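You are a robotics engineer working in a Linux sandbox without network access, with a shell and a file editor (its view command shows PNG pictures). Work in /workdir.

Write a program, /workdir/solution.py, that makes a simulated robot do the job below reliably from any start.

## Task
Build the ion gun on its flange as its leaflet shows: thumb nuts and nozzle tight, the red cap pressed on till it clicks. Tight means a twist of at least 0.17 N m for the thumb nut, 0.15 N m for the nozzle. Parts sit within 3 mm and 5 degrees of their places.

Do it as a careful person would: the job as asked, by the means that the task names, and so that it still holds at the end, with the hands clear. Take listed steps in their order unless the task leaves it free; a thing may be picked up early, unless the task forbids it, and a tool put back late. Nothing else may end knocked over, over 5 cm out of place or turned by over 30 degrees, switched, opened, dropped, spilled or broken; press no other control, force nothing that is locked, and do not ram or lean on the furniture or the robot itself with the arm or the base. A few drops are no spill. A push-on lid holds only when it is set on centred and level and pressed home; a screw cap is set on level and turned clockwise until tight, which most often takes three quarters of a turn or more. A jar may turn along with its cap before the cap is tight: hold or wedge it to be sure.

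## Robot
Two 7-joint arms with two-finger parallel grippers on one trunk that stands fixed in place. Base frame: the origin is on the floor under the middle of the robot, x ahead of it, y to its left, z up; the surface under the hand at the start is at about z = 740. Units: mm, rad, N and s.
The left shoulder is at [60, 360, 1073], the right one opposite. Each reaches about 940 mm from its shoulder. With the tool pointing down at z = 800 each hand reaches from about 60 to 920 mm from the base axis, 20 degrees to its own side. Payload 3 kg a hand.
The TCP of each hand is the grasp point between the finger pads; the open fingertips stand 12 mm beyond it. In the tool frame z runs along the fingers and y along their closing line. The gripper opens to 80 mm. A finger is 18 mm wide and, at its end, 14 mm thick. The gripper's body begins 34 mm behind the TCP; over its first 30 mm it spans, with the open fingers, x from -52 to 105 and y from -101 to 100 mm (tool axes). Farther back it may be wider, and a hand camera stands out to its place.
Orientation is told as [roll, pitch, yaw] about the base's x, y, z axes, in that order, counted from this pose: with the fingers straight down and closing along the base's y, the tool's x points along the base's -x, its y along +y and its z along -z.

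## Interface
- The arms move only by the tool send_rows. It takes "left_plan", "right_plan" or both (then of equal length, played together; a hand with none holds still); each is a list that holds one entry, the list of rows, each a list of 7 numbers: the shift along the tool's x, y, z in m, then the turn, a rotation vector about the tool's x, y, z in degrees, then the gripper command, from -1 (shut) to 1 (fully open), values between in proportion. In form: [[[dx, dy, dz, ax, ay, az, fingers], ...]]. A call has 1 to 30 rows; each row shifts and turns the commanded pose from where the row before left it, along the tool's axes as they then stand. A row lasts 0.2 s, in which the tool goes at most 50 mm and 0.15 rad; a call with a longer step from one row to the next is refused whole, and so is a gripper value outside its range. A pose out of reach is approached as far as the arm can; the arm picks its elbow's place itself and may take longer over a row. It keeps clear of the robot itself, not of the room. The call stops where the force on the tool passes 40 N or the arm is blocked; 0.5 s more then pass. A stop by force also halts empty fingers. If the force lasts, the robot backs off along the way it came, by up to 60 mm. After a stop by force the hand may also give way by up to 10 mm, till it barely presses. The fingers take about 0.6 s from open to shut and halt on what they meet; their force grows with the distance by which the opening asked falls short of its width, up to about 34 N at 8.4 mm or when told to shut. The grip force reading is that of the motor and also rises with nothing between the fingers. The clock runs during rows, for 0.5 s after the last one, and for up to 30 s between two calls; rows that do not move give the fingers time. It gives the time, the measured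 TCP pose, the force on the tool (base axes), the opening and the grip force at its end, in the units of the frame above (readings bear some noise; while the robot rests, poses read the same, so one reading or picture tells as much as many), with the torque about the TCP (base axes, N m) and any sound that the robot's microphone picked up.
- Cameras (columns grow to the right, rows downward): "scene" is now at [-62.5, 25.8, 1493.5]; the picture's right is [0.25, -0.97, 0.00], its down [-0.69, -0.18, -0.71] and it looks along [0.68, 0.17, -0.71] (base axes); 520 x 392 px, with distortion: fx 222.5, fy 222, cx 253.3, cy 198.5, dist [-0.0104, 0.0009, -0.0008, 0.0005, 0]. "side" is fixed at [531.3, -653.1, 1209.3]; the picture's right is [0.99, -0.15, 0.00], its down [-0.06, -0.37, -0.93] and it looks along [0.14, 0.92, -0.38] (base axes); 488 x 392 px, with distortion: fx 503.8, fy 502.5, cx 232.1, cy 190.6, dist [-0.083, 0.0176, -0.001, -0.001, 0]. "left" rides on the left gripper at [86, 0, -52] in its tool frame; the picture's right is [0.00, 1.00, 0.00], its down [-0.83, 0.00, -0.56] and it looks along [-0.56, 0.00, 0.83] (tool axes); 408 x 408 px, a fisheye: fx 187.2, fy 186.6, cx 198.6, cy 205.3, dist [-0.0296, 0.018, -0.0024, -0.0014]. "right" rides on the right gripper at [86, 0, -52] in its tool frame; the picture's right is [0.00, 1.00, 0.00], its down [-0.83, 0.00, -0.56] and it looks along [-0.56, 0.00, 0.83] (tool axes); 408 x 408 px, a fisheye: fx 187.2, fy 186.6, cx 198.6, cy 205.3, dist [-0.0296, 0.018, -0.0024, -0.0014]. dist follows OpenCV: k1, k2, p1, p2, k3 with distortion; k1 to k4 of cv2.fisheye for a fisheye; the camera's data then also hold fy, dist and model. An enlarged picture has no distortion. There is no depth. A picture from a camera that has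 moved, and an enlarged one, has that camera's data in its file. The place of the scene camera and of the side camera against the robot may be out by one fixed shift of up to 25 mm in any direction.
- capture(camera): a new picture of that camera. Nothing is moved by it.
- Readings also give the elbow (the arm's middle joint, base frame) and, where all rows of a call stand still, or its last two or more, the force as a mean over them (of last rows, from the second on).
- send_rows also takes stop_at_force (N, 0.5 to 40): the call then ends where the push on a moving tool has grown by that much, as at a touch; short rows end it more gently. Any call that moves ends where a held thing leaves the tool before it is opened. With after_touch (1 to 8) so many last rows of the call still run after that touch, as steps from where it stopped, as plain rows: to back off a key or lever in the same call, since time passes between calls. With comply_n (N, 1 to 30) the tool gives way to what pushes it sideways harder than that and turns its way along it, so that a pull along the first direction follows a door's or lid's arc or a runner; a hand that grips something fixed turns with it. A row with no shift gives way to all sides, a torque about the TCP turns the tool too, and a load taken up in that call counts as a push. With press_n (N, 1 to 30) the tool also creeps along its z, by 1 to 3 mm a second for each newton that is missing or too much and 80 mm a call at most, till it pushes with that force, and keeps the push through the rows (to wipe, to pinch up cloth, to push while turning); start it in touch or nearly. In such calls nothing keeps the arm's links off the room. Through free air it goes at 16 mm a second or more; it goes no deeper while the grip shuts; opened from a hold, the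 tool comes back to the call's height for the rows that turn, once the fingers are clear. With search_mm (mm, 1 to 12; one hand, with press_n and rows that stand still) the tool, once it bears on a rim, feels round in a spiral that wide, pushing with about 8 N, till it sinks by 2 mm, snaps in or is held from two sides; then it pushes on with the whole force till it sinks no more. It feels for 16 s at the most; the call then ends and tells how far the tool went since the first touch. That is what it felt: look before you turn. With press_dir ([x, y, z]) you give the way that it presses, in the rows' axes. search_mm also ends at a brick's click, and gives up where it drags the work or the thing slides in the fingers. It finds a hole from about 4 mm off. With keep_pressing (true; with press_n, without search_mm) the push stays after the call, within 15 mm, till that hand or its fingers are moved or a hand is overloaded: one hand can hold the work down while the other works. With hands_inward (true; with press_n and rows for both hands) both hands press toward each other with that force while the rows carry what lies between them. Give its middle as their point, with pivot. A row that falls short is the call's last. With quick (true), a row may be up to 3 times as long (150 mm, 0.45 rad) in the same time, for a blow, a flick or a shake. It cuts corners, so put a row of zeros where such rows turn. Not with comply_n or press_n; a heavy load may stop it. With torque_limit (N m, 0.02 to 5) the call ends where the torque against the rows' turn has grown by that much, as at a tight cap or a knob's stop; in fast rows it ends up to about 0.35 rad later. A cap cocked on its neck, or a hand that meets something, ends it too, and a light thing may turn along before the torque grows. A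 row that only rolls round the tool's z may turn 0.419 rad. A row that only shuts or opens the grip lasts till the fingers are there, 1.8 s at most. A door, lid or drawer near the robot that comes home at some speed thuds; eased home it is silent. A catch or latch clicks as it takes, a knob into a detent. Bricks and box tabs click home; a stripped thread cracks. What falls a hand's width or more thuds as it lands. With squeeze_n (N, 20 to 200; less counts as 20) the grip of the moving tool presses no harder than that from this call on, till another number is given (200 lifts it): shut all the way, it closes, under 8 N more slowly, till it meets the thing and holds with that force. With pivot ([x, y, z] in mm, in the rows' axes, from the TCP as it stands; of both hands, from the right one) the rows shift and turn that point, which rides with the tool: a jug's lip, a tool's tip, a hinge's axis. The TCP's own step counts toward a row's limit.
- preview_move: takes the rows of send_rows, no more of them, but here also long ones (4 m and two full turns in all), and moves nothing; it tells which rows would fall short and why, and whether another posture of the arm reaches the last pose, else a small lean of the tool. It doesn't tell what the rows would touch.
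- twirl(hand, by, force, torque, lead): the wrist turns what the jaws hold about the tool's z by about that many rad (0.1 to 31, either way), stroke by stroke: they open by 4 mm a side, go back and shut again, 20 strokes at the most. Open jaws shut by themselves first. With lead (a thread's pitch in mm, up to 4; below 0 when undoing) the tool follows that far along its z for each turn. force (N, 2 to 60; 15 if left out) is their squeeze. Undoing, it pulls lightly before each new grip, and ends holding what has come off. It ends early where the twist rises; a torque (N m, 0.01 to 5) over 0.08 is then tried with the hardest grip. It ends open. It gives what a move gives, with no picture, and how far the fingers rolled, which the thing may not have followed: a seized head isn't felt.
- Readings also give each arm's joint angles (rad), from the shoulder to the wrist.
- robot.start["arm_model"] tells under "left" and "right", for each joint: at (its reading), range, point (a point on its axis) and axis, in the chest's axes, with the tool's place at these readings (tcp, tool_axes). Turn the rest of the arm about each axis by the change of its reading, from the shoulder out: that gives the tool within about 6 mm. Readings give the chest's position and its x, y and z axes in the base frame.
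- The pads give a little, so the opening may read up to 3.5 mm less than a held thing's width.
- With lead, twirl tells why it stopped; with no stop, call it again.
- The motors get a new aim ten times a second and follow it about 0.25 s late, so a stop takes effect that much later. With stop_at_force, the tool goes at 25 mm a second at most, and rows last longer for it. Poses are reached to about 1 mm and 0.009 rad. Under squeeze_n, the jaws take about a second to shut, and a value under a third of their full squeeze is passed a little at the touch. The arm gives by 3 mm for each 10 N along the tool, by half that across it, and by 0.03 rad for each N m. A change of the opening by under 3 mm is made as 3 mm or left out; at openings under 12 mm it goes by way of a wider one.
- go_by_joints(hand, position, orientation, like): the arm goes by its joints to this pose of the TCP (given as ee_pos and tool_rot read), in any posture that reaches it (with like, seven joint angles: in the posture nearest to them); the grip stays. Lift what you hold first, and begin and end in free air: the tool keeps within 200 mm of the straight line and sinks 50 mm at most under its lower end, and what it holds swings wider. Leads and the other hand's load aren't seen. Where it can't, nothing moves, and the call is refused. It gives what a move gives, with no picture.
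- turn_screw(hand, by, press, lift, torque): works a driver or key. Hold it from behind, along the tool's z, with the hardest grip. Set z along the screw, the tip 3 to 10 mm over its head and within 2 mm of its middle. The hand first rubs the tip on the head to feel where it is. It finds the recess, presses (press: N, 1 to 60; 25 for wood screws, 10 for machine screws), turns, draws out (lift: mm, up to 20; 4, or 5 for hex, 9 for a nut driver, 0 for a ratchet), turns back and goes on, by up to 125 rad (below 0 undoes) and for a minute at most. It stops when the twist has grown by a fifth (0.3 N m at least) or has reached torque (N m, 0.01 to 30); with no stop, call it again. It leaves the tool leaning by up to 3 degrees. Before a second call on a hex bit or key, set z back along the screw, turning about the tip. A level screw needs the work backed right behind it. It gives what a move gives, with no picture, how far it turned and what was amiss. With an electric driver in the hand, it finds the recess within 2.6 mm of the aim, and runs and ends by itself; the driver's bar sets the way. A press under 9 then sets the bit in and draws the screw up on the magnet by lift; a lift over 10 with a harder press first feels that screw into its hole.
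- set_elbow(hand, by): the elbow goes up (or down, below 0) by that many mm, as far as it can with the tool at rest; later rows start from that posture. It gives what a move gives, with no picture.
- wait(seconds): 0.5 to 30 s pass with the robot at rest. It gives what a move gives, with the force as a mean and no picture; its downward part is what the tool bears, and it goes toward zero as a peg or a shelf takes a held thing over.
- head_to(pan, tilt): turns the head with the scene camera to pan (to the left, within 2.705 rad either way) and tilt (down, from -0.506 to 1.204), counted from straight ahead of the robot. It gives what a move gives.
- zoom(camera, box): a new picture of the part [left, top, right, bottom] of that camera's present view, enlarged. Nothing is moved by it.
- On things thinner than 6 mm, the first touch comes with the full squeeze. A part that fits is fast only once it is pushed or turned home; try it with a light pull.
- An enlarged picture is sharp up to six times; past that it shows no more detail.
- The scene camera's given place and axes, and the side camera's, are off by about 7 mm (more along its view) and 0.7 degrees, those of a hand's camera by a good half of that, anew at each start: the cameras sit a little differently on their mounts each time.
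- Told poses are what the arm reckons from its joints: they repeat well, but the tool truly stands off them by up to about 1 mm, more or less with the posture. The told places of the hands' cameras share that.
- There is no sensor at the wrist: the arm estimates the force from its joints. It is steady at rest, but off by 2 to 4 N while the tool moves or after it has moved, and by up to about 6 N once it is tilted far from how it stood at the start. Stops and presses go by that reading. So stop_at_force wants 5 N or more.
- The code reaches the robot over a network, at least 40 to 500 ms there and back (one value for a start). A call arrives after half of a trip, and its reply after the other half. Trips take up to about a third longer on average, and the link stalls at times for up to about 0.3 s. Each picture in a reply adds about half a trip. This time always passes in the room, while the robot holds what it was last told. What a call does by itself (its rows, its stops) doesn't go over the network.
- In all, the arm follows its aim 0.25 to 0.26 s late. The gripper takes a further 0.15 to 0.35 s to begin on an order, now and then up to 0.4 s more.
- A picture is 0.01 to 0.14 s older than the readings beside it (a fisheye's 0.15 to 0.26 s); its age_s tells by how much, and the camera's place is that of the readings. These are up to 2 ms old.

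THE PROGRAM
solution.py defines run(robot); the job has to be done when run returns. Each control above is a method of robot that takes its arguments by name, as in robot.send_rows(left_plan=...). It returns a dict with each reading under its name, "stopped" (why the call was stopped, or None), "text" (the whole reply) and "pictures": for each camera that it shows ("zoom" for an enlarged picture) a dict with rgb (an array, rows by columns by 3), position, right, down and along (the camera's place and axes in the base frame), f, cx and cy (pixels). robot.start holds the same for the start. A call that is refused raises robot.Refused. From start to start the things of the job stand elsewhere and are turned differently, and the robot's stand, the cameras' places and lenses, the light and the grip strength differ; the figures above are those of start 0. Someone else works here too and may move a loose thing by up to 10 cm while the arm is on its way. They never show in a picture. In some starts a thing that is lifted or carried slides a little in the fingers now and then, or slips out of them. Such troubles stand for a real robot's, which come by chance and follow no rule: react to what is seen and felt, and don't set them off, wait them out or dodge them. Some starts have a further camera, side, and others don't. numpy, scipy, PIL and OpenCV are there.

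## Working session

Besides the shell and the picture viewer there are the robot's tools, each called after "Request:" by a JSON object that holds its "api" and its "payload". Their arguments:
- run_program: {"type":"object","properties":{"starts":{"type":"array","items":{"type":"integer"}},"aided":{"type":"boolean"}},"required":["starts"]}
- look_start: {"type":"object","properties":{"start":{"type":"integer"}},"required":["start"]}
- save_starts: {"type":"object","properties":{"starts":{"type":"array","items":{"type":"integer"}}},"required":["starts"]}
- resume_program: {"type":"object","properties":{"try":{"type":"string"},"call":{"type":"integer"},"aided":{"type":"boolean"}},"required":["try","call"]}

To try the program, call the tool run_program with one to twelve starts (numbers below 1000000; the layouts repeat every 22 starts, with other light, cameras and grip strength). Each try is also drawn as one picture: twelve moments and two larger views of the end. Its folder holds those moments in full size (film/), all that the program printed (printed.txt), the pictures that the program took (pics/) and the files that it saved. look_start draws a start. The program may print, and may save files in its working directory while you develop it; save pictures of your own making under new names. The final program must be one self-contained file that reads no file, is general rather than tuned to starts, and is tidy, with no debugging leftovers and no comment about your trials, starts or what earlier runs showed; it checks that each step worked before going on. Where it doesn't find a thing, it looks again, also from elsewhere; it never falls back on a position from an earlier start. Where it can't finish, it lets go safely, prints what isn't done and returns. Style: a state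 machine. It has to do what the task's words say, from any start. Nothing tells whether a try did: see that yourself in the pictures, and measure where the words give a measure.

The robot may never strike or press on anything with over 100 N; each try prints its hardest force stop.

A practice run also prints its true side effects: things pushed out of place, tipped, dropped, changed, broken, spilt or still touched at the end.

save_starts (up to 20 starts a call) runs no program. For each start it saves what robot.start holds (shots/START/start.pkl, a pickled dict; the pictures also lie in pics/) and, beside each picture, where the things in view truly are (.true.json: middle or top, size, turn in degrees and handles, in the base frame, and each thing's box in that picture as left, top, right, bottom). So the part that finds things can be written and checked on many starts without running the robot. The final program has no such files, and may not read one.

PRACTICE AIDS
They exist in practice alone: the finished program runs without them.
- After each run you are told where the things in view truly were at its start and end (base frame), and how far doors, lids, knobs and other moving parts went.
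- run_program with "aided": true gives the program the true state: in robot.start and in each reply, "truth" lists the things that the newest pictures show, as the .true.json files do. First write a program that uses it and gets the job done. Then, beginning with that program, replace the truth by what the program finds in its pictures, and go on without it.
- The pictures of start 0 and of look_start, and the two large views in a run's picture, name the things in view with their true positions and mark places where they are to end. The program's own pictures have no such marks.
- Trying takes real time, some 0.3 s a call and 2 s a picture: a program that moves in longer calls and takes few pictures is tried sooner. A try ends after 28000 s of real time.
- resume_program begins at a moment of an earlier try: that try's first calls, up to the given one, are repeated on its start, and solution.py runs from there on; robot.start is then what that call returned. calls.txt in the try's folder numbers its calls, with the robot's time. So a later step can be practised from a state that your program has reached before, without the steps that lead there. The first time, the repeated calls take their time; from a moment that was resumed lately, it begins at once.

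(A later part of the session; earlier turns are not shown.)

```bash
cd /workdir && wc -l src/*.py dev/*.py && cat dev/build.sh
```

```text
    94 src/a_head.py
   215 src/b_shapes.py
   230 src/c_vision.py
   219 src/d_hand.py
   350 src/e_bench.py
   333 src/f_plan.py
   316 src/g_job.py
    49 dev/ba0.py
    22 dev/base.py
    20 dev/base2.py
    12 dev/cam.py
     8 dev/ck.py
  1757 dev/core.py
    22 dev/dims.py
    28 dev/hk_dev.py
    98 dev/hk_exp.py
    50 dev/hk_log.py
    24 dev/hk_survey.py
    10 dev/hk_x.py
    45 dev/lib.py
    14 dev/mont.py
    17 dev/survey0.py
    10 dev/t_clear.py
    23 dev/t_close.py
    14 dev/t_d2.py
    29 dev/t_d3.py
    25 dev/t_d4.py
     8 dev/t_dbg.py
    14 dev/t_det.py
    25 dev/t_dims.py
    37 dev/t_fix.py
    19 dev/t_held.py
     9 dev/t_lab.py
    14 dev/t_map.py
    23 dev/t_plan.py
  4183 total
#!/bin/bash
# build.sh [extra files]: core into dev/core.py, core + extras into solution.py
cd /workdir; cat src/*.py > dev/core.py; cat dev/core.py "$@" > solution.py; python3 -m py_compile solution.py
```

```bash
cd /workdir && cat src/g_job.py
```

```text
# --------------------------------------------------------------------------- the job

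TOUCH = 15      # the force that ends a guarded move


class Job:
    """The state machine. Each state is a method that returns the next one, or None at the end."""
    SETBACKS, SURVEYS, MOVES = 10, 3, 10    # at the most, for one part

    def __init__(self, robot):
        self.robot, self.bench = robot, Bench()
        self.hands = [Hand(robot, "left"), Hand(robot, "right")]
        self.hand = self.hands[0]       # the one at work; the other is parked
        self.thing = self.plan = None
        self.lost_at = None             # where a thing was last known that is no longer there
        self.calibrated = self.holding = False
        self.setbacks = self.surveys = self.moves = 0

    @property
    def to_do(self):
        return LEAFLET[len(self.bench.built):]

    @property
    def seat(self):
        return self.to_do[0]

    @property
    def kinds(self):
        return list(dict.fromkeys(seat.kind for seat in self.to_do))

    def run(self, state):
        while state:
            try:
                state = state()
            except (Trouble, self.robot.Refused) as trouble:
                print(f"Setback: {trouble}")
                self.setbacks += 1
                state = self.recover if self.setbacks <= self.SETBACKS + 3 else None
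        self.report()

    # ---- helpers

    def use(self, hand):
        for other in self.hands:
            if other is not hand:
                other.park(self.bench.travel_z)
        self.hand = hand

    def nearest_hand(self, point):
        pose = Pose(point + 100 * UP)
        return min(self.hands, key=lambda hand: max(hand.strain(pose), 0.5) + 0.3 * (hand is not self.hand))

    def look_round(self, point, radius, count, distance):
        """Looks at a place from several sides, and renews what is known of the things there."""
        bench = self.bench
        self.use(self.nearest_hand(point))
        views = spread_views(self.hand, bench, point, radius + 22, count, distance)
        if len(views) < 2:
            raise Trouble("found no way to look at a place from two sides")
        near = [thing for thing in bench.loose if np.linalg.norm((thing.middle - point)[:2]) < radius]
        others = [thing for thing in bench.loose if thing not in near]
        offsets = np.arange(-radius, radius + 1, 1.0 if radius < 80 else 2.0)
        found = bench.detect(views, self.kinds, point + grid(offsets, offsets, [0])[:, :, 0], near, others)
        bench.loose = others + found
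        return found

    def feasible(self, plans):
        """The first plan that its arm can follow from end to end."""
        height = self.bench.travel_z
        for plan in islice(plans, 30):
            self.use(plan.hand)
            onward = plan.take.at_height(height), plan.put.at_height(height), plan.put
            if plan.hand.route(plan.take, height, *onward):
                return plan
        return None

    def lift(self):
        """Takes the hand straight up, slowly at first."""
        hand, height = self.hand, self.bench.travel_z
        if hand.pose.pos[2] < height - 20:
            hand.move(hand.pose.shifted(16 * UP), step=8.1)
        hand.move(hand.pose.at_height(max(hand.pose.pos[2], height)))

    def check_grip(self):
        name, width = self.plan.thing.kind.name, self.hand.width
        if not -3.5 < width - self.plan.width < 1.5:
            raise Trouble(f"the fingers are {width:.1f} mm apart, which doesn't fit the {name}")

    def let_go(self, slack):
        self.hand.set_gap(self.plan.width + slack)
        self.holding = False
        self.lift()

    def report(self):
        for seat in self.to_do:
            print(f"Not done: {seat.kind.name}")
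        if not self.to_do:
            print("The ion gun is built.")

    # ---- finding the parts

    def survey(self):
        """Photographs the whole bench, from other places each time."""
        bench, shots = self.bench, {}
        self.surveys += 1
        ahead, aside = [(0, 0), (40, 60), (-30, -50)][(self.surveys + self.setbacks - 1) % 3]
        for hand, stations in zip(self.hands, ((160, 320, 480, 640), (0, -160, -320, -480))):
            self.use(hand)
            shots[hand] = []
            for y in np.array(stations) + aside:
                hand.gap = hand.WIDE
                path = hand.route(Pose(np.array([630.0 + ahead, y, 1020]), 0, 0.1), bench.travel_z)
                if path:
                    hand.move(*path)
                    shots[hand] += [hand.shoot(np.array([x, y + side, bench.mat_z]), radius)
                                    for x, radius in ((615, 115), (800, 135)) for side in (-80, 80)]
            hand.balance(shots[hand])
        if not self.calibrated:
            bench.find_flange([hand.view(shot) for hand in self.hands for shot in shots[hand]])
            self.calibrate()
        views = [hand.view(shot) for hand in self.hands for shot in shots[hand]]
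        bench.find_table(views)
        bench.loose = bench.detect(views, self.kinds, bench.plane(), bench.loose)
        return self.choose

    def calibrate(self):
        bench = self.bench
        for hand in sorted(self.hands, key=lambda hand: -hand.strain(Pose(bench.flange.pos + 100 * UP))):
            self.use(hand)
            shots = []
            for pose in telling_viewpoints(hand, bench, 8):
                path = hand.route(pose, bench.flange.pos[2] + LOOK_HEIGHT)
                if path:
                    hand.move(*path)
                    shots.append(hand.shoot(bench.flange.pos, 70))
            flange = calibrate(hand, bench, shots)
        bench.flange = bench.kit = flange
        self.calibrated = True

    def choose(self):
        """Picks the thing to work on: of the kind that is due, and as easy to take as can be."""
        if not self.to_do:
            return self.finish
        things = [thing for thing in self.bench.loose if thing.kind is self.seat.kind]
        if not things:
            return self.search
        if self.thing not in things:
            self.thing = max(things, key=lambda thing: thing.match - 0.2 * thing.frame.tilt - thing.failures)
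        return self.decide if self.thing.inspected else self.inspect

    def search(self):
        """Looks for a missing part: where one went astray, among the doubtful things, then everywhere."""
        if self.lost_at is not None:
            point, self.lost_at = self.lost_at, None
            self.look_round(point, 115, 3, 240)
            return self.choose
        loose, wanted = self.bench.loose, [seat.kind for seat in self.to_do]
        surplus = [thing for thing in loose if not thing.inspected
                   and sum(other.kind is thing.kind for other in loose) > wanted.count(thing.kind)]
        if surplus:
            self.thing = min(surplus, key=lambda thing: thing.match + (thing.kind.colour != self.seat.kind.colour))
            return self.inspect
        return self.survey if self.surveys < self.SURVEYS else self.finish

    def inspect(self):
        """Has a close look at the thing in hand, to be sure what it is and how it lies."""
        bench, old = self.bench, self.thing
        bench.loose.remove(old)
        size = old.kind.shape.size
        found = self.look_round(old.middle, max(32, size), 3, 175)
        away = [np.linalg.norm((thing.middle - old.middle)[:2]) for thing in found]
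        for thing, distance in zip(found, away):
            thing.inspected = distance < 20
        same = [k for k, thing in enumerate(found) if thing.kind is old.kind]
        if same:
            self.thing = found[min(same, key=away.__getitem__)]
            self.thing.failures = old.failures
        elif not any(thing.inspected for thing in found):
            self.lost_at = old.middle
            return self.search if old.match > 0.6 else self.choose
        return self.choose

    # ---- handling them

    def decide(self):
        """Plans the next step with the thing; if others are in its way, one of those is moved first."""
        bench, thing, seat = self.bench, self.thing, self.seat
        self.moves += 1
        if self.moves > self.MOVES + self.setbacks:
            return self.finish
        self.plan = self.feasible(plans_toward(self.hands, bench, thing, seat))
        for other in () if self.plan else in_the_way(self.hands, bench, thing, seat):
            if not other.inspected:
                self.thing = other
                return self.inspect
            self.plan = self.feasible(moving_plans(self.hands, bench, other, self.hands))
            if self.plan:
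                break
        if not self.plan:
            thing.failures += 1
            raise Trouble(f"found no way to take the {thing.kind.name}")
        return self.take

    def take(self):
        bench, plan, hand = self.bench, self.plan, self.hand
        thing = plan.thing
        hand.gap = plan.gap
        hand.travel(plan.take.shifted((thing.skin[:, 2].max() + 28 - plan.take.pos[2]) * UP), bench.travel_z)
        shift = bench.confirm(thing, hand.look(thing.middle, thing.kind.shape.size + 10))
        if shift is None:
            raise Trouble(f"the {thing.kind.name} is no longer where it was")
        hand.move(plan.take.shifted(shift), step=8, stop_at_force=TOUCH)
        hand.set_gap(0)
        self.check_grip()
        seen = hand.frame.inverse() @ thing.frame.shifted(shift)
        plan.held = seen if plan.by_ends else squared(thing.kind, seen)
        self.holding = True
        bench.loose.remove(thing)
        self.lift()
        self.check_grip()
        return self.aim if plan.seat else self.set_down

    def set_down(self):
        bench, plan, hand = self.bench, self.plan, self.hand
        hand.travel(plan.put.shifted(18 * UP), bench.travel_z)
        self.check_grip()
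        hand.feel(plan.put, step=4, stop_at_force=8)
        self.thing = at_rest(bench, plan.thing.kind, hand.frame @ plan.held)
        self.thing.match, self.thing.failures = 1.0, plan.thing.failures
        bench.loose.append(self.thing)
        self.let_go(14)
        return self.inspect

    # ---- building

    def over_seat(self, height):
        """The pose that holds the part upright over its seat, with its foot at this height."""
        plan, flange = self.plan, self.bench.flange
        yaw = plan.put.yaw
        if plan.seat.kind.plate:
            heading = (upright_at(plan.held, flange.pos, yaw).frame @ plan.held).heading
            yaw += wrap(flange.heading - heading, 120 * DEG)
        return upright_at(plan.held, self.bench.seated(plan.seat, height).pos, yaw)

    def aim(self):
        """Measures the flange and the part in the fingers, both with the arm as it will come down."""
        bench, plan, hand = self.bench, self.plan, self.hand
        hand.travel(plan.put.at_height(bench.travel_z), bench.travel_z)
        self.check_grip()
        if not bench.sight_flange(hand.look(bench.flange.pos, 62), [(plan.seat.kind.shape, hand.frame @ plan.held)]):
            print("The flange is hard to see from here.")
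        hand.move(self.over_seat(max(plan.seat.entry + 12, ROD_TOP + 12)))
        plan.held = measure_held(hand, plan.seat.kind, plan.held)
        return self.insert

    def foot(self):
        """The height of the held part's foot over the flange."""
        return self.bench.flange.local(self.hand.frame(self.plan.held.pos))[2]

    def lower(self, height, force=TOUCH):
        """Goes straight down until the part's foot is at this height, or is held up."""
        hand = self.hand
        hand.feel(hand.pose.shifted((height - self.foot()) * UP), step=4, stop_at_force=force)
        self.check_grip()

    def insert(self):
        """Brings the part down onto its mate, as far as the hand can go."""
        plan, hand, seat = self.plan, self.hand, self.seat
        tips = self.over_seat(0).frame(box_corners(gripper_boxes(plan.width)[:2]))[..., 2].min()
        end = max(seat.home + 0.3, seat.lowest + self.bench.flange.pos[2] - tips)
        hand.move(self.over_seat(max(seat.entry, ROD_TOP) + 6), step=15)
        hand.move(self.over_seat(seat.entry + 3), step=15, stop_at_force=TOUCH)
        self.lower(end)
        if seat.twist:
            return self.tighten
        if seat.clicks:
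            return self.press
        if self.foot() > max(end + 2, seat.entry - 3):
            hand.find_hole()
            self.lower(end)
        if self.foot() > end + 2.5:
            raise Trouble(f"the {seat.kind.name} did not go on")
        self.let_go(LET_GO)
        return self.verify

    def tighten(self):
        return None

    def press(self):
        return None

    def verify(self):
        bench, seat = self.bench, self.seat
        rise = bench.rise(seat, self.hand.look(bench.seated(seat).pos + 10 * UP, seat.kind.shape.size + 18))
        if rise is None or abs(rise) > 2.5:
            raise Trouble(f"the {seat.kind.name} is not seen on its seat")
        bench.built.append(seat)
        print(f"Fitted: {seat.kind.name}")
        self.thing = None
        self.setbacks = self.surveys = self.moves = 0
        return self.choose

    def recover(self):
        return None

    def finish(self):
        for hand in self.hands:
            hand.park(self.bench.travel_z)
        return None


def run(robot):
    job = Job(robot)
    job.run(job.survey)
```

```bash
cd /workdir && cat src/a_head.py src/b_shapes.py src/d_hand.py
```

```text
"""Builds the ion gun on its flange, in the order of its leaflet.

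Parts are found by matching their outlines in the hand cameras' pictures. Each
one is picked up, stood upright on a free spot if need be, measured in the
fingers, fitted and checked. Units are mm, rad and N.
"""
from copy import copy
from dataclasses import dataclass, field, replace
from itertools import islice, product

import cv2
import numpy as np
from scipy.optimize import least_squares
from scipy.spatial import cKDTree
from scipy.spatial.transform import Rotation

DEG = np.pi / 180
UP = np.array([0.0, 0.0, 1.0])


# --------------------------------------------------------------------------- geometry

def turn(vector):
    return Rotation.from_rotvec(vector).as_matrix()


def turn_y(angle):
    c, s = np.cos(angle), np.sin(angle)
    return np.array([[c, 0, s], [0, 1, 0], [-s, 0, c]])


def turn_z(angle):
    c, s = np.cos(angle), np.sin(angle)
    return np.array([[c, -s, 0], [s, c, 0], [0, 0, 1]])


def polar(radius, angle, z=0.0):
    return np.array([radius * np.cos(angle), radius * np.sin(angle), z])


def unit(v):
    return v / np.maximum(np.linalg.norm(v, axis=-1, keepdims=True), 1e-9)


def wrap(angle, period=2 * np.pi):
    return (angle + period / 2) % period - period / 2


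def grid(*axes):
    return np.stack(np.meshgrid(*axes, indexing="ij"), -1)


@dataclass
class Frame:
    """A place and an orientation; maps its own coordinates to those outside."""
    pos: np.ndarray
    rot: np.ndarray = field(default_factory=lambda: np.eye(3))

    def __call__(self, points):
        return np.asarray(points) @ self.rot.T + self.pos

    def __matmul__(self, other):
        return Frame(self(other.pos), self.rot @ other.rot)

    def local(self, points):
        return (np.asarray(points) - self.pos) @ self.rot

    def inverse(self):
        return Frame(-self.pos @ self.rot, self.rot.T)

    def shifted(self, by):
        return Frame(self.pos + by, self.rot)

    @property
    def axis(self):
        return self.rot[:, 2]

    @property
    def tilt(self):
        return float(np.arccos(np.clip(self.rot[2, 2], -1, 1)))

    @property
    def heading(self):
        return float(np.arctan2(self.rot[1, 0], self.rot[0, 0]))


TOOL_DOWN = np.diag([-1.0, 1.0, -1.0])


def tool_rot(yaw, pitch):
    """Tool axes with a level closing line. A positive pitch lifts the camera's side."""
    return turn_z(yaw) @ turn_y(pitch) @ TOOL_DOWN


# --------------------------------------------------------------------------- the parts

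def tube(radius, z0, z1, at=(0.0, 0.0), top=None):
    """A cylinder, or a cone if `top` gives another radius at z1."""
    return radius, radius if top is None else top, z0, z1, at[0], at[1]


def circle(radius, z, at=(0.0, 0.0)):
    return radius, z, at[0], at[1]


def rectangle(x0, x1, y0, y1, z):
    return np.array([[x0, y0, z], [x1, y0, z], [x1, y1, z], [x0, y1, z]], float)


class Shape:
    """A union of upright tubes with circles marked on it; z runs up the finished gun.

    The edges of `plain` tubes are not looked for, nor those that lie inside one of the `fillets`.
    """

    def __init__(self, tubes, marks=(), spacing=0.8, plain=(), fillets=(), bevel=0.3):
        self.spacing, count = spacing, len(tubes)
        self.tubes = tubes = np.array([*tubes, *plain], float)
        self.height = tubes[:, 3].max()
        self.seen = tubes.copy()        # bevelled ends make a part look a little shorter
        self.seen[:, 2:4] += bevel * (tubes[:, 2:4] == (0, self.height)) * (1, -1)
        self.drawn = self.seen[:count]
        rims = sorted({(r, z, x, y) for r0, r1, z0, z1, x, y in self.drawn for r, z in ((r0, z0), (r1, z1))})
        self.middle = np.array([0, 0, self.height / 2])
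        self.hulls = [np.vstack([self._ring(r0, z0, x, y, 2.0)[0], self._ring(r1, z1, x, y, 2.0)[0]])
                      for r0, r1, z0, z1, x, y in tubes]
        self.corners = np.vstack(self.hulls)
        self.size = np.linalg.norm(self.corners - self.middle, axis=1).max()
        self.radius = np.hypot(*self.corners[:, :2].T).max()
        rings = [self._ring(*rim, spacing) for rim in rims]
        rings = [(p[open_], t[open_]) for p, t in rings for open_ in [~self._buried(p, fillets)]]
        rings += [self._ring(*mark, spacing) for mark in marks]
        self.points = np.vstack([p for p, _ in rings])
        self.tangents = np.vstack([t for _, t in rings])
        self.skin = self._skin()

    @staticmethod
    def _ring(radius, z, x, y, spacing):
        count = max(12, round(2 * np.pi * radius / spacing))
        angle = 2 * np.pi * np.arange(count) / count
        c, s, zero = np.cos(angle), np.sin(angle), np.zeros(count)
        return (np.stack([x + radius * c, y + radius * s, zero + z], 1),
                np.stack([-s, c, zero], 1) * 2 * np.pi * radius / count)

    def _buried(self, points, fillets):
        r0, r1, z0, z1, x, y = np.vstack([self.tubes, *fillets]).T[..., None]
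        inside = np.hypot(points[:, 0] - x, points[:, 1] - y) < np.minimum(r0, r1) - 0.2
        return (inside & (points[:, 2] > z0 - 0.01) & (points[:, 2] < z1 + 0.01)).any(0)

    def _skin(self):
        """Points all over the surface, for clearance checks."""
        rings = []
        for r0, r1, z0, z1, x, y in self.tubes:
            for u in np.linspace(0, 1, int((z1 - z0) / 4) + 2):
                rings.append(self._ring(r0 + u * (r1 - r0), z0 + u * (z1 - z0), x, y, 2.5)[0])
            for r, z in ((r0, z0), (r1, z1)):
                rings += [self._ring(inner, z, x, y, 6.0)[0] for inner in np.arange(r - 6, 1, -6)]
        return np.vstack(rings)

    def hides(self, points, eye, grow=-0.15):
        """Which of the points the shape covers for the eye (all in its own frame)."""
        r0, r1, z0, z1, x, y = self.seen.T[..., None]
        ray = eye - points
        dz = np.where(np.abs(ray[:, 2]) < 1e-6, 1e-6, ray[:, 2])
        ends = (z0 - grow - points[:, 2]) / dz, (z1 + grow - points[:, 2]) / dz
        near, far = np.maximum(np.minimum(*ends), 0), np.minimum(np.maximum(*ends), 1)
        slope = (r1 - r0) / (z1 - z0)
        px, py, r, dr = points[:, 0] - x, points[:, 1] - y, r0 + grow + slope * (points[:, 2] - z0), slope * dz
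        a = ray[:, 0] ** 2 + ray[:, 1] ** 2 - dr ** 2
        b = px * ray[:, 0] + py * ray[:, 1] - r * dr
        c = px ** 2 + py ** 2 - r ** 2
        closest = np.clip(-b / np.maximum(a, 1e-9), near, far)
        depth = np.minimum.reduce([(a * s + 2 * b) * s + c for s in (near, far, closest)])
        return ((near < far) & (depth < 0)).any(0)

    def outline(self, eye):
        """The edges seen from the eye: points, and tangents as long as each one's share."""
        points, tangents = [self.points], [self.tangents]
        for r0, r1, z0, z1, x, y in self.drawn:
            away = np.hypot(eye[0] - x, eye[1] - y)
            radius_at_eye = r0 + (r1 - r0) * (eye[2] - z0) / (z1 - z0)
            if abs(radius_at_eye) < away:
                count = max(1, round((z1 - z0) / self.spacing))
                for side in (-1, 1):
                    angle = np.arctan2(eye[1] - y, eye[0] - x) + side * np.arccos(radius_at_eye / away)
                    foot, top = polar(r0, angle, z0) + (x, y, 0), polar(r1, angle, z1) + (x, y, 0)
                    points.append(foot + (np.arange(count)[:, None] + 0.5) / count * (top - foot))
                    tangents.append(np.tile((top - foot) / count, (count, 1)))
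        points, tangents = np.vstack(points), np.vstack(tangents)
        seen = ~self.hides(points, eye)
        return points[seen], tangents[seen]


@dataclass(eq=False)
class Kind:
    name: str
    colour: str
    shape: Shape
    grip: tuple                 # radius, bottom and top of the band that the fingers take
    either_way: bool = False    # may go in upside down
    plate: bool = False


ROD_CIRCLE, ROD_RADIUS, ROD_TOP = 38.0, 2.86, 71.1
ROD_ANGLES = (0.0, 120 * DEG, -120 * DEG)
RODS = [polar(ROD_CIRCLE, angle)[:2] for angle in ROD_ANGLES]
PIN_TOP, POST, POST_TOP = 16.2, (-42.4, 0.0), 12.8
FLANGE_HEIGHT, MAT_HEIGHT = 18.0, 12.0


def spacer(name, colour, height):
    shape = Shape([tube(7, 0, height)], [circle(3.35, 0.3), circle(3.35, height - 0.3)])
    return Kind(name, colour, shape, (6.7, 0, height), either_way=True)


def plate(name, colour, thickness, boss, bore, height):
    tubes = [tube(29, 0, thickness), tube(boss, thickness, height)] + [tube(10.5, 0, thickness, at) for at in RODS]
    marks = [circle(bore, height)] + [circle(3.35, thickness, at) for at in RODS]
    necks = [tube(12, 0, thickness, at * 29 / ROD_CIRCLE) for at in RODS]
    return Kind(name, colour, Shape(tubes, marks, 1.2, fillets=necks), (boss, thickness, height), plate=True)


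MAGNET = Kind("ring magnet", "black", Shape([tube(14.9, 0, 10)], [circle(4.2, 0), circle(4.2, 10)]),
              (14.5, 0, 10), either_way=True)
CATHODE = Kind("cathode", "grey", Shape([tube(9, 0, 10)], [circle(3.6, 0), circle(9, 7.5)]), (8.75, 0, 10))
LONG = spacer("long spacer", "grey", 24)
MEDIUM = spacer("medium spacer", "pink", 16)
SHORT = spacer("short spacer", "brown", 13)
ANODE = plate("anode plate", "copper", 2.4, 16.9, 10.9, 14)
EXTRACTOR = plate("extractor plate", "black", 2.4, 13, 5.7, 12)
FRONT = plate("front plate", "grey", 2.4, 9.85, 6.65, 12)
NUT = Kind("thumb nut", "brass", Shape([tube(7, 0, 10.3), tube(12.45, 10.3, 20)], [circle(3.1, 0), circle(3.1, 20)]),
           (12.25, 10, 20))
INSERT = Kind("aperture insert", "brass", Shape([tube(6.4, 0, 5), tube(8.45, 5, 15)], [circle(1, 0), circle(1, 15)]),
              (8.3, 5, 15))
NOZZLE = Kind("nozzle", "grey", Shape([tube(13.45, 0, 29.7), tube(13.45, 29.7, 35, top=5.5)],
                                      [circle(10.3, 0), circle(13.45, 17.5), circle(3.8, 35)],
                                      fillets=[tube(6, 34, 35)]), (13, 0, 30))
CAP = Kind("red cap", "red", Shape([tube(6.85, 0, 14.5)], [circle(3.3, 0), circle(6.85, 9.5)]), (6.65, 0, 14.5))

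HOLES = [polar(46.2, angle * DEG) for angle in (30, -30, 60, -60, 150, -150)]
FLANGE = Shape([tube(ROD_RADIUS, 56, ROD_TOP - 1.2, at) for at in RODS],
               [circle(3.9, 0, at) for at in HOLES] + [circle(2, ROD_TOP, at) for at in RODS],
               plain=[tube(56, -FLANGE_HEIGHT, 0), tube(ROD_RADIUS, 0, PIN_TOP), tube(6.4, 0, 5, POST),
                      tube(ROD_RADIUS, 5, POST_TOP, POST)] + [tube(ROD_RADIUS, 0, 56, at) for at in RODS],
               fillets=[tube(4, 0, ROD_TOP, at) for at in RODS], bevel=0)

GUN = Shape([tube(58, -FLANGE_HEIGHT, 85)])      # the room that the finished gun takes up

# The kit's mat in the flange's frame: its outline, its label, and the blocks, ring and pegs that stand on it.
MAT = rectangle(-134.5, 134.5, -310, 310, -FLANGE_HEIGHT)
LABEL = rectangle(-130, -117, 180, 289.5, -FLANGE_HEIGHT)
FITTINGS = Shape([tube(64, -FLANGE_HEIGHT, -4), tube(10.7, -FLANGE_HEIGHT, -11.5, (-94.5, 154.7))]
                 + [tube(2.7, -FLANGE_HEIGHT, -13, at) for at in product((-84.2, 1.2, 86.3), (-105, -153, -201))])


@dataclass(eq=False)
class Seat:
    """A part's place in the gun, and how it may be held on the way in. Heights are over the flange."""
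    kind: Kind
    at: np.ndarray
    home: float                 # of the part's foot, when it is fitted
    entry: float                # of its foot, where it first meets its mate
    tips: tuple                 # heights of the fingertips over its foot
    lowest: float = 0.0         # how low the fingertips can go before the hand meets the rods
    pitches: tuple = (0.0,)     # of the tool, in degrees
    offsets: tuple = (0.0, 2.5, -2.5)   # of the pads from the part's axis
    twist: float = 0.0          # the least torque, if it is screwed on
    clicks: bool = False


CENTRE = np.zeros(2)
BETWEEN_RODS = dict(tips=(3.0, 4.5), lowest=11.0, pitches=(-8, -10, -6), offsets=(0.0, 1.5, -1.5))
LEAFLET = (
    [Seat(MAGNET, CENTRE, 0, PIN_TOP, **BETWEEN_RODS), Seat(CATHODE, CENTRE, 10, PIN_TOP, **BETWEEN_RODS)]
    + [Seat(LONG, at, 0, ROD_TOP, (14, 17), lowest=27) for at in RODS] + [Seat(ANODE, CENTRE, 24, ROD_TOP, (5,))]
    + [Seat(MEDIUM, at, 26.4, ROD_TOP, (5, 8)) for at in RODS] + [Seat(EXTRACTOR, CENTRE, 42.4, ROD_TOP, (4.7,))]
    + [Seat(SHORT, at, 44.8, ROD_TOP, (4, 6.5)) for at in RODS] + [Seat(FRONT, CENTRE, 57.8, ROD_TOP, (4,))]
    + [Seat(NUT, at, 60.2, ROD_TOP, (12.5, 14), offsets=(0,), twist=0.17) for at in RODS]
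    + [Seat(INSERT, CENTRE, 64.8, 69.8, (7, 9), offsets=(0, 4, -4)),
       Seat(NOZZLE, CENTRE, 60.2, 69.8, (22.5,), offsets=(0,), twist=0.15),
       Seat(CAP, np.array(POST), 5, POST_TOP, (2.5, 4.5), pitches=(-30, -33, 45, 48), clicks=True)])


@dataclass(eq=False)
class Thing:
    kind: Kind
    frame: Frame
    score: float = 0.0      # how much of the pictures it explains
    match: float = 0.0      # the share of its edges that the pictures show
    inspected: bool = False
    failures: int = 0       # tries at taking it that came to nothing

    @property
    def middle(self):
        return self.frame(self.kind.shape.middle)

    @property
    def skin(self):
        return self.frame(self.kind.shape.skin)

    def contains(self, points):
        """Whether any of the points lies inside it."""
        local = self.frame.local(points)
        r0, r1, z0, z1, x, y = self.kind.shape.tubes.T[..., None]
        inside = np.hypot(local[:, 0] - x, local[:, 1] - y) < np.maximum(r0, r1)
        return bool((inside & (local[:, 2] > z0 - 1) & (local[:, 2] < z1 + 1)).any())


# --------------------------------------------------------------------------- the hands

class Trouble(Exception):
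    """A step did not work; the state machine decides what to do about it."""


@dataclass(frozen=True, eq=False)
class Pose:
    """A place for the TCP. The yaw is not wrapped, as it tells which way round the wrist gets there."""
    pos: np.ndarray
    yaw: float = 0.0
    pitch: float = 0.0

    @property
    def frame(self):
        return Frame(self.pos, tool_rot(self.yaw, self.pitch))

    def shifted(self, by):
        return Pose(self.pos + by, self.yaw, self.pitch)

    def at_height(self, z):
        return self.shifted((z - self.pos[2]) * UP)

    def apart(self, other):
        return np.linalg.norm(self.pos - other.pos) + 100 * np.hypot(self.yaw - other.yaw, self.pitch - other.pitch)

    def toward(self, other, share):
        return Pose(self.pos + share * (other.pos - self.pos), self.yaw + share * (other.yaw - self.yaw),
                    self.pitch + share * (other.pitch - self.pitch))


def gripper_boxes(gap):
    """The gripper as boxes in the tool frame: rows of low and high corners. The first two are the fingertips."""
    h = gap / 2
    finger = [[-9, h, -6, 9, h + 14, 12], [-10, h, -14, 10, h + 20, -6], [-10.5, h, -34, 10.5, h + 26, -14]]
    boxes = [box for x0, y0, z0, x1, y1, z1 in finger for box in ([x0, y0, z0, x1, y1, z1], [x0, -y1, z0, x1, -y0, z1])]
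    boxes += [[-19, -102, -48, 19, 102, -34], [-23, -104, -70, 23, 104, -48], [-32, -104, -105, 32, 104, -70],
              [-52, -16, -80, -29, 16, -43], [70, -15, -70, 92, 15, -38], [86, -15, -76, 105, 15, -48],
              [20, -7, -105, 75, 7, -62], [-48, -48, -250, 48, 48, -100], [-48, -100, -150, 48, 100, -105]]
    return np.array(boxes, float)


def box_corners(boxes):
    return np.stack([boxes[:, [3 * i, 1 + 3 * j, 2 + 3 * k]] for i, j, k in product((0, 1), repeat=3)], 1)


class Hand:
    STEP, TURN = 45.0, 0.14     # a row's greatest shift and turn
    REACH = 718.0               # from the shoulder to the wrist's middle
    WIDE = 80.0

    def __init__(self, robot, side):
        self.robot, self.side = robot, side
        self.outward = 1 if side == "left" else -1
        self.shoulder = np.array(robot.start["chest position"]) + (60, 360 * self.outward, 0)
        self.rest = Pose(np.array([480.0, 480.0 * self.outward, 1050.0]))
        self.lens = robot.start["pictures"][side]
        self.mount, self.gains = Frame(np.zeros(3)), np.ones(3, np.float32)
        self.reading, self.pose, self.gap = robot.start, self.rest, self.WIDE
        self.resync()

    @property
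    def frame(self):
        rot = Rotation.from_euler("xyz", self.reading[self.side + "_tool_rot"]).as_matrix() @ TOOL_DOWN
        return Frame(np.array(self.reading[self.side + "_ee_pos"], float), rot)

    @property
    def width(self):
        return self.reading[self.side + "_width"]

    @property
    def force(self):
        return np.array(self.reading[self.side + "_ft_force"], float)

    def strain(self, pose):
        """0 for a pose that the arm reaches with ease, 1 at the end of its reach or of the wrist's roll."""
        frame = pose.frame
        behind = frame.pos - 207 * frame.axis
        home = (self.shoulder - behind) @ frame.rot
        arm = behind + 88 * frame.rot[:, :2] @ unit(home[:2]) - self.shoulder
        twist = pose.yaw - np.arctan2(arm[1], arm[0])
        twist = (twist + wrap(np.arctan2(home[1], home[0]) - twist)) * self.outward
        stretch = np.linalg.norm(arm)
        return max(0, 1 + (stretch - self.REACH) / 80, 1 + (300 - stretch) / 80, abs(twist + 0.8) - 1.55)

    def yaws(self, yaw):
        """The ways round to this yaw that are worth trying."""
        return [y for y in wrap(yaw) + 2 * np.pi * np.array([-1, 0, 1]) if -4.2 < y * self.outward < 2.6]

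    def rows(self, poses, step, turn_step):
        rows, frame, start = [], self.aim, self.pose
        for end in poses:
            swing = np.hypot(end.yaw - start.yaw, end.pitch - start.pitch)
            count = int(max(np.linalg.norm(end.pos - start.pos) / step, swing / turn_step)) + 1
            for share in np.arange(1, count + 1) / count:
                goal = start.toward(end, share).frame
                change = frame.inverse() @ goal
                spin = Rotation.from_matrix(change.rot).as_rotvec(degrees=True)
                rows.append([*(change.pos / 1000).tolist(), *spin.tolist(), self.gap / 40 - 1])
                frame = goal
            start = end
        return rows

    def still(self, count):
        return [[0.0] * 6 + [self.gap / 40 - 1]] * count

    def send(self, rows, **options):
        self.reading = self.robot.send_rows(**{self.side + "_plan": [rows]}, **options)
        return self.reading["stopped"]

    def resync(self):
        """Takes the measured pose for the commanded one, after the robot has moved the tool by itself."""
        self.aim = self.frame       # the commanded pose, which rows start from
        level = self.aim.rot @ TOOL_DOWN
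        roll = self.reading[self.side + "_joint angles"][6] * self.outward
        arm = self.aim.pos - self.shoulder
        near = roll + np.arctan2(arm[1], arm[0])
        yaw = near + wrap(np.arctan2(-level[0, 1], level[1, 1]) - near)
        self.pose = Pose(self.aim.pos, yaw, np.arctan2(-level[2, 0], level[2, 2]))

    def feel(self, *poses, step=STEP, **options):
        """Goes through the poses. Returns why the robot stopped on the way, or None."""
        rows = self.rows(poses, step, self.TURN) + self.still(2)
        for first in range(0, len(rows), 30):
            stopped = self.send(rows[first:first + 30], **options)
            if stopped:
                self.resync()
                return stopped
        self.pose, goal = poses[-1], poses[-1].frame
        miss = self.frame.pos - goal.pos
        drift = Rotation.from_matrix(self.frame.rot @ goal.rot.T).as_rotvec()
        if np.linalg.norm(miss) > 8 or np.linalg.norm(drift) > 0.08:
            self.resync()
            return "it fell short"
        self.aim = nudged(goal, np.zeros(3), 0.4 * miss, 0.3 * drift) if np.linalg.norm(miss) < 2 else goal
        return None

    def move(self, *poses, **options):
        stopped = self.feel(*poses, **options)
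        if stopped:
            raise Trouble(f"the {self.side} hand was stopped: {stopped}")

    def can_move(self, *poses):
        rows = self.rows(poses, 400, 0.9)
        try:
            return "every row is in reach" in self.robot.preview_move(**{self.side + "_plan": [rows]})
        except self.robot.Refused:
            return False

    def route(self, goal, height, *onward):
        """Poses that lead to the goal at no less than this height, and let the hand go on from there; or None."""
        up, over = (pose.at_height(max(pose.pos[2], height)) for pose in (self.pose, goal))
        easy = Pose(np.array([600.0, 220.0 * self.outward, height + 30]), (self.pose.yaw + goal.yaw) / 2)
        for path in ([up, over, goal], [up, easy, over, goal]):
            path = [b for a, b in zip([self.pose] + path, path) if b.apart(a) > 0.01] or [goal]
            if self.can_move(*path, *onward):
                return path
        return None

    def travel(self, goal, height):
        path = self.route(goal, height)
        if not path:
            raise Trouble(f"the {self.side} hand finds no way to its goal")
        self.move(*path)

    def park(self, height):
        if self.pose.apart(self.rest) < 1:
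            return
        path = self.route(self.rest, height)
        if not path or self.feel(*path):
            self.feel(self.pose.at_height(max(self.pose.pos[2], height + 60)))
            self.reading = self.robot.go_by_joints(hand=self.side, position=self.rest.pos.tolist(),
                                                   orientation=[0, 0, 0], like=[0, -0.2, 0, 2.3, 0, 1.1, 0])
            self.resync()

    def find_hole(self):
        """Feels round with the held part, which bears on a rim, until it sinks."""
        down = (-UP @ self.frame.rot).tolist()
        self.send(self.still(3), press_n=10, press_dir=down, search_mm=3)
        self.resync()

    def set_gap(self, gap, **options):
        self.gap = float(np.clip(gap, 0, self.WIDE))
        self.send(self.still(1), **options)

    def shoot(self, point, radius):
        """An enlarged picture of what lies within the radius of the point."""
        x, y, z = (self.frame @ CAMERA).local(point)
        off, lens = np.hypot(x, y), self.lens
        centre = (lens["cx"], lens["cy"]) + lens["f"] * np.arctan2(off, z) * np.array([x, y]) / max(off, 1e-6)
        half = max(34, lens["f"] * np.arctan(radius / np.hypot(off, z)))
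        box = np.clip(np.r_[centre - half, centre + half], 0, np.tile(lens["rgb"].shape[1::-1], 2))
        reply = self.robot.zoom(camera=self.side, box=[int(round(edge)) for edge in box])
        return reply["pictures"]["zoom"], self.width

    def view(self, shot):
        """The shot with this camera's corrections, and with the gripper marked as unknown."""
        picture, gap = shot
        axes = Rotation.from_matrix(np.stack([picture[name] for name in ("right", "down", "along")], 1)).as_matrix()
        told = Frame(np.array(picture["position"], float), axes)
        view = View(picture["rgb"].astype(np.float32) * self.gains, told @ self.mount, picture["f"],
                    (picture["cx"], picture["cy"]))
        boxes = gripper_boxes(gap)[:6].tolist() + [[-19, -70, -60, 19, 70, -34]]
        view.known -= view.silhouette((told @ CAMERA.inverse())(box_corners(np.array(boxes))))
        view.known[[0, -1]] = view.known[:, [0, -1]] = 0
        return view

    def look(self, point, radius):
        return self.view(self.shoot(point, radius))

    def balance(self, shots):
        """Sets the white balance and brightness by the green table."""
        pixels = np.vstack([cv2.blur(picture["rgb"], (5, 5))[::4, ::4].reshape(-1, 3) for picture, _ in shots])
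        green = pixels[(np.linalg.norm(tint_of(pixels.astype(float)) - TABLE_TINT, axis=1) < 0.15) & (pixels[:, 1] > 70)]
        if len(green) > 500:
            wanted = 154 * np.exp([TABLE_TINT[0], 0, TABLE_TINT[1]]) - 4
            self.gains = (wanted / np.median(green, 0)).astype(np.float32)
```

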